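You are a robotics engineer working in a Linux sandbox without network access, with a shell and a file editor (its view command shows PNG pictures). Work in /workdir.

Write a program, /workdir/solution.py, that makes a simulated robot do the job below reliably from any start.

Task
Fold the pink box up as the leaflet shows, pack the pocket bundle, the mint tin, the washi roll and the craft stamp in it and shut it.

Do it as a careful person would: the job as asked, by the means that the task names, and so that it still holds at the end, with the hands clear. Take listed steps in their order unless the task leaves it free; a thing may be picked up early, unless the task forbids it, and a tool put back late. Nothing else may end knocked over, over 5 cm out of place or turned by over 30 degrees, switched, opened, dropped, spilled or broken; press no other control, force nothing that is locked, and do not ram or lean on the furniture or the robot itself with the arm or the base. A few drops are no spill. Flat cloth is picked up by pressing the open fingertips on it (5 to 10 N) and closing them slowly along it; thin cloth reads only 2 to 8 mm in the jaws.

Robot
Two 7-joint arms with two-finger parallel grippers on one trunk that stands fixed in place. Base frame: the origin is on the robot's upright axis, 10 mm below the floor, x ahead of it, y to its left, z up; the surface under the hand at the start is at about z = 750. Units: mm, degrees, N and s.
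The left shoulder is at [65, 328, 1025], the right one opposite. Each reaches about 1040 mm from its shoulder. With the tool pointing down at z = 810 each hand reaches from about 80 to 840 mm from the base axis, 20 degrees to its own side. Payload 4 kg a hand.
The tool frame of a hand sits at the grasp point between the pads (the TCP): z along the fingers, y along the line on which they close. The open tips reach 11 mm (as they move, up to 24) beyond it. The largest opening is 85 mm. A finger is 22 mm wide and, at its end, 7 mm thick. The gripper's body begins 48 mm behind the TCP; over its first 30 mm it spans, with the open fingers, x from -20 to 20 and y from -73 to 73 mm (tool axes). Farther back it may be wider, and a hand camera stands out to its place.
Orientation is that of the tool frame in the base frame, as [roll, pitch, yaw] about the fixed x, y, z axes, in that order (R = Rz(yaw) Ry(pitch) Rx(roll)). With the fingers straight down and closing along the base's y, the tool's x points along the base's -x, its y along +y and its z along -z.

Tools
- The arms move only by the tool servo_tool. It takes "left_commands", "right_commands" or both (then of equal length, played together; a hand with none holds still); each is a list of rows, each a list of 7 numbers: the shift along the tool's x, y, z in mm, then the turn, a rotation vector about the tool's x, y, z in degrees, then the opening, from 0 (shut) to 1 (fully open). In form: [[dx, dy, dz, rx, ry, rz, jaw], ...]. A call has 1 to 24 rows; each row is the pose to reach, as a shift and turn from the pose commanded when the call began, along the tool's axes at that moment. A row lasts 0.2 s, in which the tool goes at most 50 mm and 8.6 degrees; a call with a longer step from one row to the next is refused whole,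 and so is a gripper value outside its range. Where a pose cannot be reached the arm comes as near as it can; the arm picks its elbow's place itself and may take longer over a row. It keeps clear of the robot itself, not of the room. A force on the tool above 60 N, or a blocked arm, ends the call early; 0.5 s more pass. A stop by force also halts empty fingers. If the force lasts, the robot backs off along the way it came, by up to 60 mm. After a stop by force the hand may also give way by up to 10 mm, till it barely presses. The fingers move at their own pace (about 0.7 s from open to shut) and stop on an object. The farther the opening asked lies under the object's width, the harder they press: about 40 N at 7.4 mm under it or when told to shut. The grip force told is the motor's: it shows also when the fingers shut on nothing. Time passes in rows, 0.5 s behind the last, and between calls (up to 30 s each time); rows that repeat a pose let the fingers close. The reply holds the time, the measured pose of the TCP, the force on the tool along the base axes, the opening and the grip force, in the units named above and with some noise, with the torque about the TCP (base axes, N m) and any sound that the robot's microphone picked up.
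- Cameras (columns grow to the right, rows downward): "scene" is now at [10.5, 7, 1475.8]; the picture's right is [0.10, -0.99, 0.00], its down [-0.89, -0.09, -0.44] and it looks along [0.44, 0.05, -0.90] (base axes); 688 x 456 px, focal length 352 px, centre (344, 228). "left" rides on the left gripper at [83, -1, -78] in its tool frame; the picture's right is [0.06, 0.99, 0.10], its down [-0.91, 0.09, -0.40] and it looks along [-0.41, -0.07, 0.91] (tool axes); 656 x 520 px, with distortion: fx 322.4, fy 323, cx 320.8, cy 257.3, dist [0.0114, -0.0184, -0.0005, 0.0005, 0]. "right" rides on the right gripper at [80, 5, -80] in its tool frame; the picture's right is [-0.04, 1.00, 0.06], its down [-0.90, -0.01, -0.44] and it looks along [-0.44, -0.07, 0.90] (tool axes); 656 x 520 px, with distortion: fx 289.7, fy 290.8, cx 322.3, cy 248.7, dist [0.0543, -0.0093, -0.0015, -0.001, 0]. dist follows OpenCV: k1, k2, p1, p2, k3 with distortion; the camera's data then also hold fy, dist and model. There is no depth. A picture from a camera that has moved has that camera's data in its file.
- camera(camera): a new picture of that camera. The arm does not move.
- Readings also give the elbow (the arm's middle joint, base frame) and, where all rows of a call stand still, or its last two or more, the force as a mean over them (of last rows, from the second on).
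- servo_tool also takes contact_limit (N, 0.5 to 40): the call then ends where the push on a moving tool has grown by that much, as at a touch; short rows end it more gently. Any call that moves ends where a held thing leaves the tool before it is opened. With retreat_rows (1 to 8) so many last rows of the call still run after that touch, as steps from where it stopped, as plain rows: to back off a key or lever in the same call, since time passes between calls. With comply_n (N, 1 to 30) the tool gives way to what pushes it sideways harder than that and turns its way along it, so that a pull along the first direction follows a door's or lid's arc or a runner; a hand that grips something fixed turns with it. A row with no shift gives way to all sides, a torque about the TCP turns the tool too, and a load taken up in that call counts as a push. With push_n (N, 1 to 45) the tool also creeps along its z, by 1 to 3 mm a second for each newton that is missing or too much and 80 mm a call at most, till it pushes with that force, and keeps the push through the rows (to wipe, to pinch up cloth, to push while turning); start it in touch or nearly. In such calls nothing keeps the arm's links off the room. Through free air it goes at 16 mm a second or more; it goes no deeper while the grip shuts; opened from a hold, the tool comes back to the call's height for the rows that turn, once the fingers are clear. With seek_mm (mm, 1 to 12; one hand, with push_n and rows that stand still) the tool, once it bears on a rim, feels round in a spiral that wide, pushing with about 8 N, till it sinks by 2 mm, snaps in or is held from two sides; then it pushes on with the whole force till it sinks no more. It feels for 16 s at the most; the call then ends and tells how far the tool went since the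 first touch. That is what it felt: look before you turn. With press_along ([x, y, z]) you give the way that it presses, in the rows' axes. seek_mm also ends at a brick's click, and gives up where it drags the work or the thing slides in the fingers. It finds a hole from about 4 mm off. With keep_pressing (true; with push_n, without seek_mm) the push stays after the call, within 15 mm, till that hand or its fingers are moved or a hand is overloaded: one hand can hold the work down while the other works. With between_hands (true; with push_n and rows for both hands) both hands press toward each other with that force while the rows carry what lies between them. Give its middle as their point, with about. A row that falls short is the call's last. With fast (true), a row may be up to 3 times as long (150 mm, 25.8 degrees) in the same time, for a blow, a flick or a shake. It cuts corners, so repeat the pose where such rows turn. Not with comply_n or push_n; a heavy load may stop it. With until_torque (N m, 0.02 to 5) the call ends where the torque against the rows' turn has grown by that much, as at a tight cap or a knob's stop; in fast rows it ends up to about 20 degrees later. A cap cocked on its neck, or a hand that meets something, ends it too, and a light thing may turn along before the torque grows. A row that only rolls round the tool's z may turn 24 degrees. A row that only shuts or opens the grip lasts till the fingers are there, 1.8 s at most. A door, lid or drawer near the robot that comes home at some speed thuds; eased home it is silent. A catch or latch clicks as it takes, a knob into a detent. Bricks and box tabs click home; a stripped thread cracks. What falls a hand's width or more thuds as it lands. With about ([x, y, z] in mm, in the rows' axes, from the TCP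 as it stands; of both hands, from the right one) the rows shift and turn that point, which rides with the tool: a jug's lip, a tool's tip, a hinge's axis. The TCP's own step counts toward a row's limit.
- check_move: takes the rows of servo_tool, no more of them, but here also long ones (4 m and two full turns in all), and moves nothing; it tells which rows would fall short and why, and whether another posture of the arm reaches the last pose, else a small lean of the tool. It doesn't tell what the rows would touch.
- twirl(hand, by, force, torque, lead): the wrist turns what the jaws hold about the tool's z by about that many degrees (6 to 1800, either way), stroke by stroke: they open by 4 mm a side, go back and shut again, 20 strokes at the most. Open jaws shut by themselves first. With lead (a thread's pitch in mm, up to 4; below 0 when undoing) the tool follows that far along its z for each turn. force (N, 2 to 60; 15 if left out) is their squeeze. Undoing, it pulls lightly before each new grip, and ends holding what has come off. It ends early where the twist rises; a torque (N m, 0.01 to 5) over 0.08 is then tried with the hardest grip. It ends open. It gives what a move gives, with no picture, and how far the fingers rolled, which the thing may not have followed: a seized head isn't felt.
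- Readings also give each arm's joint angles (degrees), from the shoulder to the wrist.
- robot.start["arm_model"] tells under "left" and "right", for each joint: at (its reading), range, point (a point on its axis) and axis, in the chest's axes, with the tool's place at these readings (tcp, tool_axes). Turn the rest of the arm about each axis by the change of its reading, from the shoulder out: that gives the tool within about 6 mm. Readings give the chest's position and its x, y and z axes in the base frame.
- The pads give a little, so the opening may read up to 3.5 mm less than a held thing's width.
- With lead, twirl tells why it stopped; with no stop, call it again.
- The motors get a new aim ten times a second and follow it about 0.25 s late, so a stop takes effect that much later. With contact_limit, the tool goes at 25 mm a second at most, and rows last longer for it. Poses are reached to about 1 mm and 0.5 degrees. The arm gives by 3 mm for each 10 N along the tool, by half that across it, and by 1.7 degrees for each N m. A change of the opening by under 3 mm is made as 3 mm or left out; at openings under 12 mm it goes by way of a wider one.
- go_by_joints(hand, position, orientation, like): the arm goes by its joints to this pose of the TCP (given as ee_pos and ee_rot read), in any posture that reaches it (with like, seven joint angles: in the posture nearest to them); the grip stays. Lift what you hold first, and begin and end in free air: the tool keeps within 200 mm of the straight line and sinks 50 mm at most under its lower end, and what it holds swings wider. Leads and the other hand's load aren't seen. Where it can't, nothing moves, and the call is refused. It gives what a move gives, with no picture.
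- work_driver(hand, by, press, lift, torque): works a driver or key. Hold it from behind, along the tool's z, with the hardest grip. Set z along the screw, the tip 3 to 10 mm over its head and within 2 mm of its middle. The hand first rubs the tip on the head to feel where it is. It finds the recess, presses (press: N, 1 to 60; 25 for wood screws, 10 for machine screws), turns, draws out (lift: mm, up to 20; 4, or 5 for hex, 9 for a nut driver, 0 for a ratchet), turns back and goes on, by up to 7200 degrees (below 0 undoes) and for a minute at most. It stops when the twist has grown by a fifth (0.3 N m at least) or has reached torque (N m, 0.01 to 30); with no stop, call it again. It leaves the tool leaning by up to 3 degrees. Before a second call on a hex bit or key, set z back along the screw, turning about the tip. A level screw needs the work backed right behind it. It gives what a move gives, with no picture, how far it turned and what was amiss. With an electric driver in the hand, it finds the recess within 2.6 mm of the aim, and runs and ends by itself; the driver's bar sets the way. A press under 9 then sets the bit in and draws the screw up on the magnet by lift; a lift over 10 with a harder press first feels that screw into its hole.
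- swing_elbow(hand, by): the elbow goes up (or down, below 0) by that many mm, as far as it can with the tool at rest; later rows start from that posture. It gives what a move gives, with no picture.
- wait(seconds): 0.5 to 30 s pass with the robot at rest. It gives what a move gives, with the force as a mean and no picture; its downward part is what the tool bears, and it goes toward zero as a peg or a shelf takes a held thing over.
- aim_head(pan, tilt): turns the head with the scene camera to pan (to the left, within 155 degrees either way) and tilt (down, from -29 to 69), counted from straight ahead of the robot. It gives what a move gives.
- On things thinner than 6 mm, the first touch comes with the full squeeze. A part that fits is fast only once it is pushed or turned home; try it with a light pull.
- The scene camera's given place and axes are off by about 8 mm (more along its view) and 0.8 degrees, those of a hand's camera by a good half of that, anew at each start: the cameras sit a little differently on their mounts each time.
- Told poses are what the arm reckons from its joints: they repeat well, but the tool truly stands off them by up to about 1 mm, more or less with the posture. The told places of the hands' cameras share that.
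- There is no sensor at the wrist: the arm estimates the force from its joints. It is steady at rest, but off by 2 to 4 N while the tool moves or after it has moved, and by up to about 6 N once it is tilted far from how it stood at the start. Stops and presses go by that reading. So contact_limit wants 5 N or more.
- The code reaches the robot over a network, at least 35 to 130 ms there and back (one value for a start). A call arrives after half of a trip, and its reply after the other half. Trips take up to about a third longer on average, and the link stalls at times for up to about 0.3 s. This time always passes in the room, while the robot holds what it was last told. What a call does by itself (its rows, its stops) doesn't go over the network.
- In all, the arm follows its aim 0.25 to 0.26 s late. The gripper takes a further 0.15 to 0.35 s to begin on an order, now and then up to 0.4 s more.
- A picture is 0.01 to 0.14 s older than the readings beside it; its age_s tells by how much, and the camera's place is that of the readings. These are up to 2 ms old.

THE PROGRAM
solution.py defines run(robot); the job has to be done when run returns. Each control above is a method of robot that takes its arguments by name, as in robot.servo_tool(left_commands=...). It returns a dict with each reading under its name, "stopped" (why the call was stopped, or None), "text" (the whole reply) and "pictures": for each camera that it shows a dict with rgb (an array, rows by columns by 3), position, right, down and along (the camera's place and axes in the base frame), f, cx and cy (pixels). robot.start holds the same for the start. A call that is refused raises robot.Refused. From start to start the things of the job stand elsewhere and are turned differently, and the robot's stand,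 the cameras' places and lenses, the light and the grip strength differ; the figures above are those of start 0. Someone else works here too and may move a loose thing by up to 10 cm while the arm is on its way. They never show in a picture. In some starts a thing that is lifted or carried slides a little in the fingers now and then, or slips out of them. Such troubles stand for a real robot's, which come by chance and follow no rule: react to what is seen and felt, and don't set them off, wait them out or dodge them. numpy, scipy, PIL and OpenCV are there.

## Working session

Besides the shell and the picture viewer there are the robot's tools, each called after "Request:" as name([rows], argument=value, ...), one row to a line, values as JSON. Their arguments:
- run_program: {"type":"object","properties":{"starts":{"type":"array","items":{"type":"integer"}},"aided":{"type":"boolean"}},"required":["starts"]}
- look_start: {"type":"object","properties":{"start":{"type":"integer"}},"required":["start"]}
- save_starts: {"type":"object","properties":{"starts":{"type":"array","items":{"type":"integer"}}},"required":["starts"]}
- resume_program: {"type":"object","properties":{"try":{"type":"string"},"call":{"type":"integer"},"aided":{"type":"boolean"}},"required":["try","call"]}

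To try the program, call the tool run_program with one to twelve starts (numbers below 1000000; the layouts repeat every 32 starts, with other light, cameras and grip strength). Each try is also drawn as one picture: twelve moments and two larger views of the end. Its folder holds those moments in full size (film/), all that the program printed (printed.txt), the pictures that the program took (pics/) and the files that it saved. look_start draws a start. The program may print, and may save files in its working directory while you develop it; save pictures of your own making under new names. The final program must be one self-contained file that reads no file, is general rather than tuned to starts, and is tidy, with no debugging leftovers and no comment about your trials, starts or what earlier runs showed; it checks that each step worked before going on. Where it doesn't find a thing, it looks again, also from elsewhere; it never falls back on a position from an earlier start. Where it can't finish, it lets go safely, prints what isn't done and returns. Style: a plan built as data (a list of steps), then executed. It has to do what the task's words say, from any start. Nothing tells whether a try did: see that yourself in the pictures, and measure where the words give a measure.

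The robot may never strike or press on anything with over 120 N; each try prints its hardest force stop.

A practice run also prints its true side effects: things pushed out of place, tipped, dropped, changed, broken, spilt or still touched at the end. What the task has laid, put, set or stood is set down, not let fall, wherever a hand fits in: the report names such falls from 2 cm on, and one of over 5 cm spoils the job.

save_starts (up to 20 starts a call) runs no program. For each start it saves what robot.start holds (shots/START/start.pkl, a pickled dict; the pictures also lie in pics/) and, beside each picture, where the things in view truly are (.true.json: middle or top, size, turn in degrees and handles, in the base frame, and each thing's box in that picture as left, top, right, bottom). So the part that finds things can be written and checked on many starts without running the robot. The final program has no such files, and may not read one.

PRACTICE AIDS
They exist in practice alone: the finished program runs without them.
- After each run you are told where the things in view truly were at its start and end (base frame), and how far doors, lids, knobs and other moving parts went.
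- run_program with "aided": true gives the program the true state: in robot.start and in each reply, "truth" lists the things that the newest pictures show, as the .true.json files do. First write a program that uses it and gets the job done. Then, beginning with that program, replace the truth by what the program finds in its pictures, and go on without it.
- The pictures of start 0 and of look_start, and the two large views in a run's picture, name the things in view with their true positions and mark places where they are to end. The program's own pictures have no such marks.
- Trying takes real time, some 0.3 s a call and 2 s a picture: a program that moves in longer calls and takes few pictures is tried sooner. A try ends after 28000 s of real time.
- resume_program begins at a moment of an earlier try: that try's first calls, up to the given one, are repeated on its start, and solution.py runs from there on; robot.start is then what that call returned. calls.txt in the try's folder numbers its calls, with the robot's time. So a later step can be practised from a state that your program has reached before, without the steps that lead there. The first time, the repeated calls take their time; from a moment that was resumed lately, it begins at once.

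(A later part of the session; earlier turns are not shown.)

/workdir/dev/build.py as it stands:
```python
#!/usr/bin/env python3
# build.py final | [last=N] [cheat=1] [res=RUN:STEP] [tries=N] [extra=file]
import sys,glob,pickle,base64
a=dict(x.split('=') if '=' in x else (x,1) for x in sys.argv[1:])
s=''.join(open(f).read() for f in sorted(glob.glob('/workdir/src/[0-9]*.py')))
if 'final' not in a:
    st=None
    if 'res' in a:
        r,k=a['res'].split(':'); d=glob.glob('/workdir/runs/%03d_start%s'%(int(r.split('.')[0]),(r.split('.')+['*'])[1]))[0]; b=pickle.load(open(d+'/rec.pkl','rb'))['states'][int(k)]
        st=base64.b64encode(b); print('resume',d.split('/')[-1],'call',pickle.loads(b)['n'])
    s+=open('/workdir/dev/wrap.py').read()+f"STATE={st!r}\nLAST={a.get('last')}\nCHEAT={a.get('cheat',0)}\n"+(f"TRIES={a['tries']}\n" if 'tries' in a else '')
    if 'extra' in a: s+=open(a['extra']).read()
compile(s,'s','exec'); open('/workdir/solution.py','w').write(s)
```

```bash
cd /workdir && cat src/7_pack.py src/8_plan.py; cat dev/wrap.py; cat dev/L
```

```text
# ---------------------------------------------------------------- packing

# Where each thing goes, with the yaw and tilt at which the fingers clear the walls and the things before it.
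Slot = namedtuple('Slot', 'x y yaw tilt')
SLOTS = {
    'pocket bundle': Slot(31, 18, 0, 11),
    'mint tin': Slot(-35, 17, 38, 11),
    'washi roll': Slot(31, -38, 90, -11),
    'craft stamp': Slot(-39, -38, 90, 11),
}
Grip = namedtuple('Grip', 'cost way pitch shift')
GRIP_HEIGHT = 7


def grip_axes(yaw, pitch=0, tilt=0):
    """A hand pointing down: yawed, pitched about the jaws' line (camera up) and tilted along that line."""
    return turn(yaw * Z) @ down(0, 0, -tilt) @ turn(pitch * Y)


def strain(job, tip, axes):
    """How far a pose of the left hand lies out of easy reach or too near the leaflet."""
    stretch = norm(job.arms.stretch('left', tip, axes))
    camera = job.box.to_base(tip + axes @ (83, 0, -100))
    room = norm((job.table.behind - camera)[:, :2]).min(initial=np.inf)
    return max(0, stretch - 705, 285 - stretch) + max(0, 50 - room)


def look_down(job, place):
    """Holds the left camera over a place and notes the things that it sees."""
    above = job.box.from_base(place) * (1, 1, 0) + 115 * Z
    tip, axes = min(((above - turn(yaw * Z) @ (60 * X), down(yaw)) for yaw in (0, 30, -30, 60, -60, 90, -90)),
                    key=lambda pose: strain(job, *pose))
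    job.arms.hop('left', tip, axes)
    things = see_things(job.view('left'), job.box, job.table, place)
    job.things = {name: thing for name, thing in job.things.items() if norm(thing.centre - place) > 40} | things
    return things


def likely_places(job, name):
    """Where it was last, what the head's camera spots, the box, and then the table beside the box."""
    if name in job.things:
        yield job.things[name].centre
        job.survey()
    yield from (point for _, point in sorted(job.spots, key=lambda spot: spot[0] != KINDS[name].cue))
    yield job.box.origin
    for ahead, y in ((120, 200), (300, 200), (120, 400), (300, 400), (400, 0)):
        yield vec(min(job.table.edge[0] + ahead, 740), y, job.box.origin[2])


def seek(job, name):
    for place in likely_places(job, name):
        thing = look_down(job, place).get(name)
        if thing and norm((thing.centre - place)[:2]) > 25:
            thing = look_down(job, thing.centre).get(name)
        if thing:
            return thing
    raise Failed(f"the {name} isn't seen")


def choose_grip(job, thing):
    """The grip across a thing's width that leaves the fingers the most room."""
    box = job.box
    walls = Thing('box', box.to_base((0, -2, 0)), box.yaw, 164, 148, 1)
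    inside = distance_to(walls, thing.centre) < 0
    middle = box.from_base(thing.centre) * (1, 1, 0) + (GRIP_HEIGHT + CARD * inside) * Z
    if KINDS[thing.name].round:
        yaws, shifts = range(-90, 91, 10), (0,)
    else:
        yaws, shifts = [yaw for yaw in thing.yaw - box.yaw + vec(-180, 0, 180) if abs(yaw) < 105], (0, -10, 10)
    grips = []
    for yaw, shift, pitch, tilt in product(yaws, shifts, (0, -8, 8, 16, 24), (0, -10, 10)):
        axes = grip_axes(yaw, pitch, tilt)
        tip = middle + turn(yaw * Z) @ (shift, 0, abs(tilt) / 4)

        def flanks(out, up):
            return box.to_base([tip + axes @ (x, side * (thing.width / 2 + out), -up)
                                for x, side in product((-FINGER, 0, FINGER), (-1, 1))])

        room = min([(distance_to(walls, flanks(32, 45)) * (-1 if inside else 1)).min() - 4] + [
            distance_to(other, flanks(16, 12)).min() for other in job.things.values() if other.name != thing.name])
        cost = (2 * max(0, 10 - room) + 2 * strain(job, tip + 60 * Z, axes) + abs(pitch) / 2 + abs(tilt)
                + abs(shift) / 2 + abs(yaw - SLOTS[thing.name].yaw) / 30)
        grips.append(Grip(cost, Way(tip, axes, thing.width + 2 * np.clip(room - 2, 4.5, 10)), pitch, shift))
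    return min(grips, key=lambda grip: grip.cost)


def pick_up(job, thing, grip):
    """Tells whether the thing was still there and is now in the jaws."""
    arms = job.arms
    arms.hop('left', grip.tip - 56 * grip.axes[:, 2], grip.axes, gap=grip.gap)
    if not still_there(job.view('left'), thing):
        return False
    if not arms.go('left', grip, stride=5, contact_limit=8):
        arms.go('left', Way(grip.tip, gap=thing.width - 6, rows=6))
        if arms.grips('left') and abs(arms.gap('left') - thing.width) < 6:
            arms.carrying = grip._replace(gap=None)
            return True
        arms.go('left', grip._replace(rows=5))
    arms.go('left', grip.tip - 56 * grip.axes[:, 2], stride=15)
    return False


def set_in_box(job, thing, grip):
    """Carries the held thing low to the box, over the wall, and down till it touches the floor."""
    arms, slot = job.arms, SLOTS[thing.name]
    axes = grip_axes(slot.yaw, grip.pitch, slot.tilt)
    tip = (vec(slot.x, slot.y, CARD + thing.width / 2 * sin(abs(slot.tilt)))
           + grip_axes(slot.yaw, 0, slot.tilt) @ (grip.shift, 0, -GRIP_HEIGHT))
    start = grip.way.tip * (1, 1, 0)
    beside = start * min(1, 135 / abs(start).max())
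    arms.go('left', Way(start + 38 * Z, stride=12), beside + 38 * Z, beside + CROSSING * Z,
            Way((*tip[:2], CROSSING), axes), stride=25)
    job.things[thing.name] = thing._replace(centre=job.box.to_base(tip))
    job.hover('left', vec(*tip[:2], CROSSING), axes, gap=None)
    arms.go('left', Way(tip + 8 * Z, stride=5), Way(tip - Z, stride=1.5), contact_limit=7)
    if not arms.grips('left'):
        raise Failed('it slipped out of the fingers')
    if arms.tip('left')[2] > tip[2] + 24:
        raise Failed('something is in its way')
    arms.carrying = None
    arms.go('left', Way(arms.tip('left'), gap=arms.gap('left') + 8, rows=5))
    arms.go('left', arms.tip('left') - 22 * axes[:, 2], stride=6)


def pack(job, name):
    slot = SLOTS[name]
    for attempt in range(6):
        thing = seek(job, name)
        if norm(job.box.from_base(thing.centre)[:2] - slot[:2]) < 8 + 3 * attempt:
            job.unpacked.remove(name)
            return
        grip = choose_grip(job, thing)
        if pick_up(job, thing, grip.way):
            set_in_box(job, thing, grip)
    raise Failed(f"the {name} isn't in its place")


# ---------------------------------------------------------------- the plan

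PLAN = [
    ('clear the view', park_arms),
    ('find the flat box', find_blank),
    ('lay it square', slide_blank, 'near'),
    ('check the cameras', calibrate_cameras),
    ('fold the near side up', fold_side, 'near'),
    ('make room behind', slide_blank, 'far'),
    ('fold the far side up', fold_side, 'far'),
    *[(f'fold the {side} {end} ear in', fold_ear, side, end) for end in ('back', 'front') for side in ('far', 'near')],
    ('raise the front wall', raise_front_wall),
    ('roll it over till its tabs catch', roll_wall_over),
    ('draw the lid into reach', slide_tray, 'near'),
    ('fold the near wing up', fold_wing, 'near'),
    ('make room behind the lid', slide_tray, 'far'),
    ('fold the far wing up', fold_wing, 'far'),
    ('fold the flap up', fold_flap),
    ('raise the back wall', raise_back_wall),
    ('look for the things', Job.survey),
    *[(f'pack the {name}', pack, name) for name in KINDS],
    ('shut the lid', shut_lid),
]
TRIES = 3


def carry_out(job, plan):
    for index, (title, action, *details) in enumerate(plan):
        for _ in range(TRIES):
            try:
                action(job, *details)
                print('done:', title)
                break
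            except (Failed, job.robot.Refused) as trouble:
                print(f'{title}: {trouble}')
                job.let_go()
        else:
            print('NOT DONE:', '; '.join(step[0] for step in plan[index:]))
            return


def run(robot):
    carry_out(Job(robot), PLAN)

# ======== dev wrapper
import pickle,base64,traceback,time
_log=open('log.txt','w')
def print(*a): _log.write(' '.join(str(x) for x in a)+'\n'); _log.flush()
TN=lambda n:n.replace('pink box ','').replace('left','far').replace('right','near').replace('lid ','')
def fmt(v,d=0): return '['+','.join(f'{x:.{d}f}' for x in v)+']'
class Proxy:
    def __init__(s,r):
        s.r=r; s.n=0; s.Refused=r.Refused; s.start=r.start; s.T={}; s.age={}; s.clock=0; s.job=None; s.old={}; s.note(r.start)
    def note(s,x):
        t=x.get('truth') or []; t=t['things'] if isinstance(t,dict) else t
        for k in t: s.T[TN(k['name'])]=k; s.age[TN(k['name'])]=s.n
        s.clock=x.get('clock',s.clock)
    def box(s):
        T=s.T
        if 'pink box' not in T: return None
        A=[(0,0)];B=[T['pink box']['centre'][:2]]
        for k in ('far side','near side','front wall','back wall'):
            if k in T and s.age[k]>=s.age['pink box']: A.append(PANELS[k].hinge[:2]);B.append(T[k]['pivot'][:2])
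        yaw=T['pink box']['yaw']%360-180; c=(np.array(B)-np.array(A)@turn(yaw*Z)[:2,:2].T).mean(0)
        return Box((*c,(T['pink box']['foot_top_z'][0]+T['pink box']['centre'][2]-1.5)/2),yaw,{k:v['now'] for k,v in T.items() if 'now' in v})
    def __getattr__(s,k):
        f=getattr(s.r,k)
        def g(**a):
            s.n+=1; x=f(**a); s.note(x)
            ex=' | '.join(l for l in x['text'].split('\n') if l and not l.startswith(('clock','stops so far','left_','right_','chest','head pan','left joints allow','right joints allow','hardest press')))
            if k!='camera' and ex and 'as much as was asked' not in ex: print(f'  #{s.n} NOTE',ex.replace('the commanded pose is now the measured one','')[:170])
            if k in('servo_tool','wait') and s.job:
                A=s.job.arms; old=A.reading; A.reading=x
                an={''.join(w[0] for w in k.split()):v['now'] for k,v in s.T.items() if 'now' in v and k!='far wing'}
                if 'far wing' in s.T: an['Fw']=s.T['far wing']['now']
                ch={k:v for k,v in an.items() if abs(v-s.old.get(k,0))>1.9}; s.old.update(ch)
                t=s.box(); bx=''
                if t is not None:
                    d=vec(*s.job.box.from_base(t.origin)[:2],t.yaw-s.job.box.yaw); q=vec(*t.origin[:2],t.yaw)
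                    if norm(q-s.old.get('box',0))>1.4: s.old['box']=q; bx='box'+fmt(d,1)
                for k2 in KINDS:
                    if k2 in s.T:
                        q=vec(*s.T[k2]['centre'])
                        if norm(q-s.old.get(k2,q))>1.9 or k2 not in s.old: s.old[k2]=q; bx+=f" {k2.split()[1]}{fmt(s.job.box.from_base(q))}{s.T[k2]['yaw']-s.job.box.yaw:.0f}"+(f"/tilt{s.T[k2]['tilt']:.0f}" if s.T[k2].get('tilt') else '')
                print(f'    .{s.n}',*[f"{h[0]}{fmt(A.tip(h),1)} F{fmt(A.force(h))}"+(f" g{A.gap(h):.1f}" if A.gap(h)>1 else '') for h in HANDS if h+'_commands' in a],*[f'{k}={v:.0f}' for k,v in ch.items()],bx); A.reading=old
            return x
        return g
REC=[]
_view=Job.view
def view(s,c):
    v=_view(s,c); v.n=s.robot.n
    REC.append(dict(kind='view',n=v.n,cam=c,pic={k:x for k,x in v.picture.items() if k!='rgb'},balls=v.balls,mount=s.mounts[c].copy(),T=dict(s.robot.T),box=vars(s.box.folded({})),table=s.table and tuple(s.table),unpacked=list(s.unpacked))); return v
Job.view=view
def cmp(s,panels=()):
    t=s.robot.box(); b=s.box; o=f"#{s.robot.n} t={s.robot.clock:.0f} {fmt(b.origin)}{b.yaw:.1f}"
    if s.views: a=agreement(s.views,b); o+=f" s{a.sum()/(len(a)+1e-9):.2f}"
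    if t is None: return o+' '+' '.join(f"{k}={b.angles[k]:.0f}" for k in panels)
    return o+f" e{fmt([*(b.origin-t.origin),b.yaw-t.yaw],1)} "+' '.join(f"{k}={b.angles[k]:.0f}/{t.angles[k]:.0f}" for k in PANELS if k in panels or (abs(b.angles[k]-t.angles[k])>7 and s.robot.age.get(k,0)>s.robot.n-3))
_look=Job.look
def look(s,*p,**k):
    r=dict(kind='look',panels=p,before=vars(s.box.folded({})),loose=list(s.loose),mounts={c:m.copy() for c,m in s.mounts.items()}); REC.append(r)
    try: x=_look(s,*p,**k)
    finally:
        t=s.robot.box(); r.update(views=[v.n for v in s.views],true=t and vars(t),after=vars(s.box.folded({})),fresh=[k for k,n in s.robot.age.items() if n>s.robot.n-len(s.views)]); print('  look',cmp(s,p))
    if t and CHEAT:
        if norm((t.origin-s.box.origin)[:2])>(4 if s.mounts['left'].any() else 35): s.box.origin[:2]=t.origin[:2]; s.box.yaw=t.yaw; print('  CHEAT pose')
        for n in p:
            if abs(t.angles[n]-s.box.angles[n])>6 and n in r['fresh']: s.box.angles[n]=t.angles[n]; print('  CHEAT',n)
        x=[s.box.angles[n] for n in p]
    return x
Job.look=look
_see=see_things
def see_things(view,box,table,place):
    f=_see(view,box,table,place); REC[-1]['place']=place; T=REC[-1]['T']
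    print(f'  thing #{view.n} at',fmt(box.from_base(place)[:2]),*[f"{n.split()[1]} {t.support:.2f}"+(fmt((t.centre-T[n]['centre'])[:2]) if n in T else '@'+fmt(box.from_base(t.centre)[:2])) for n,t in f.items()]); return f
_still=still_there
def still_there(view,thing):
    x=_still(view,thing); REC[-1]['still']=tuple(thing)
    if not x: print('not there:',thing.name,view.n)
    return x
_mt=cv2.matchTemplate
def _mt2(a,b,m):
    x=_mt(a,b,m)
    if m==cv2.TM_CCOEFF_NORMED: print('  lid print',round(float(x[10:15,10:15].max()),2),round(float(x.max()),2),cv2.minMaxLoc(x)[3])
    return x
cv2.matchTemplate=_mt2
def run(robot):
    P=Proxy(robot); first=0
    if STATE:
        st=pickle.loads(base64.b64decode(STATE)); first=st['step']; P.n=st['n']; P.start={**st['reading'],'arm_model':st['model']}
    job=P.job=Job(P)
    if STATE:
        job.believe(Box(**st['box'])); job.arms.aim=st['aim']; vars(job).update(st['job']); job.table=st['table'] and Table(*st['table'])
        job.views=[job.view('scene')]
    ST={}
    def wrap(i,f):
        def g(job,*a):
            ST.setdefault(i,pickle.dumps(dict(step=i,n=P.n,reading={k:v for k,v in job.arms.reading.items() if k not in('pictures','truth')},model=job.arms.model,box=vars(job.box),aim=job.arms.aim,table=job.table and (*job.table[:2],job.table[2][::5].astype('f4')),job={k:v for k,v in vars(job).items() if k not in('robot','box','arms','views','table','things')})))
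            print(f'== {i} {f.__name__}',*a,cmp(job)); f(job,*a)
        return g
    try: carry_out(job,[(t,wrap(i,f),*a) for i,(t,f,*a) in enumerate(PLAN)][first:LAST])
    except Exception: print('CRASH',traceback.format_exc())
    print('== end',cmp(job,PANELS))
    pickle.dump(dict(rec=REC,states=ST),open('rec.pkl','wb'))
#!/bin/bash
# L run[.start] [from-step [to-step]] : detail ; L -s run[.start]... : summary ; L -f run : failures and notes only
dirs(){ r=${1%%.*}; s='*'; [[ $1 == *.* ]] && s=${1##*.}; ls -dv /workdir/runs/$(printf %03d $r)_start$s; }
if [ "$1" = -s ]; then shift; for r in "$@"; do for d in $(dirs $r); do echo "--- ${d##*/}"; grep -v '^    \.\|^done' $d/log.txt | sed 's/^\(== [0-9][^#]*\)#.*/\1/' | cut -c1-170; done; done
elif [ "$1" = -f ]; then shift; for r in "$@"; do for d in $(dirs $r); do echo "--- ${d##*/}"; awk '/^== [0-9]/{k=$2;next} /^    \.|^done|^  look|^== end|^  thing|heard: click/{next} {print k": "$0}' $d/log.txt | cut -c1-150; done; done
else d=$(dirs $1); awk -v a=${2:-0} -v b=${3:-${2:-99}} '/^== [0-9]/{k=$2} k>=a&&k<=b' $d/log.txt | cut -c1-170; fi
```

```bash
cd /workdir && python3 dev/build.py final && wc solution.py && (python3 -m pyflakes solution.py 2>&1 | head)
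```

```text
 1497  8925 69183 solution.py
python3.13: No module named pyflakes
```

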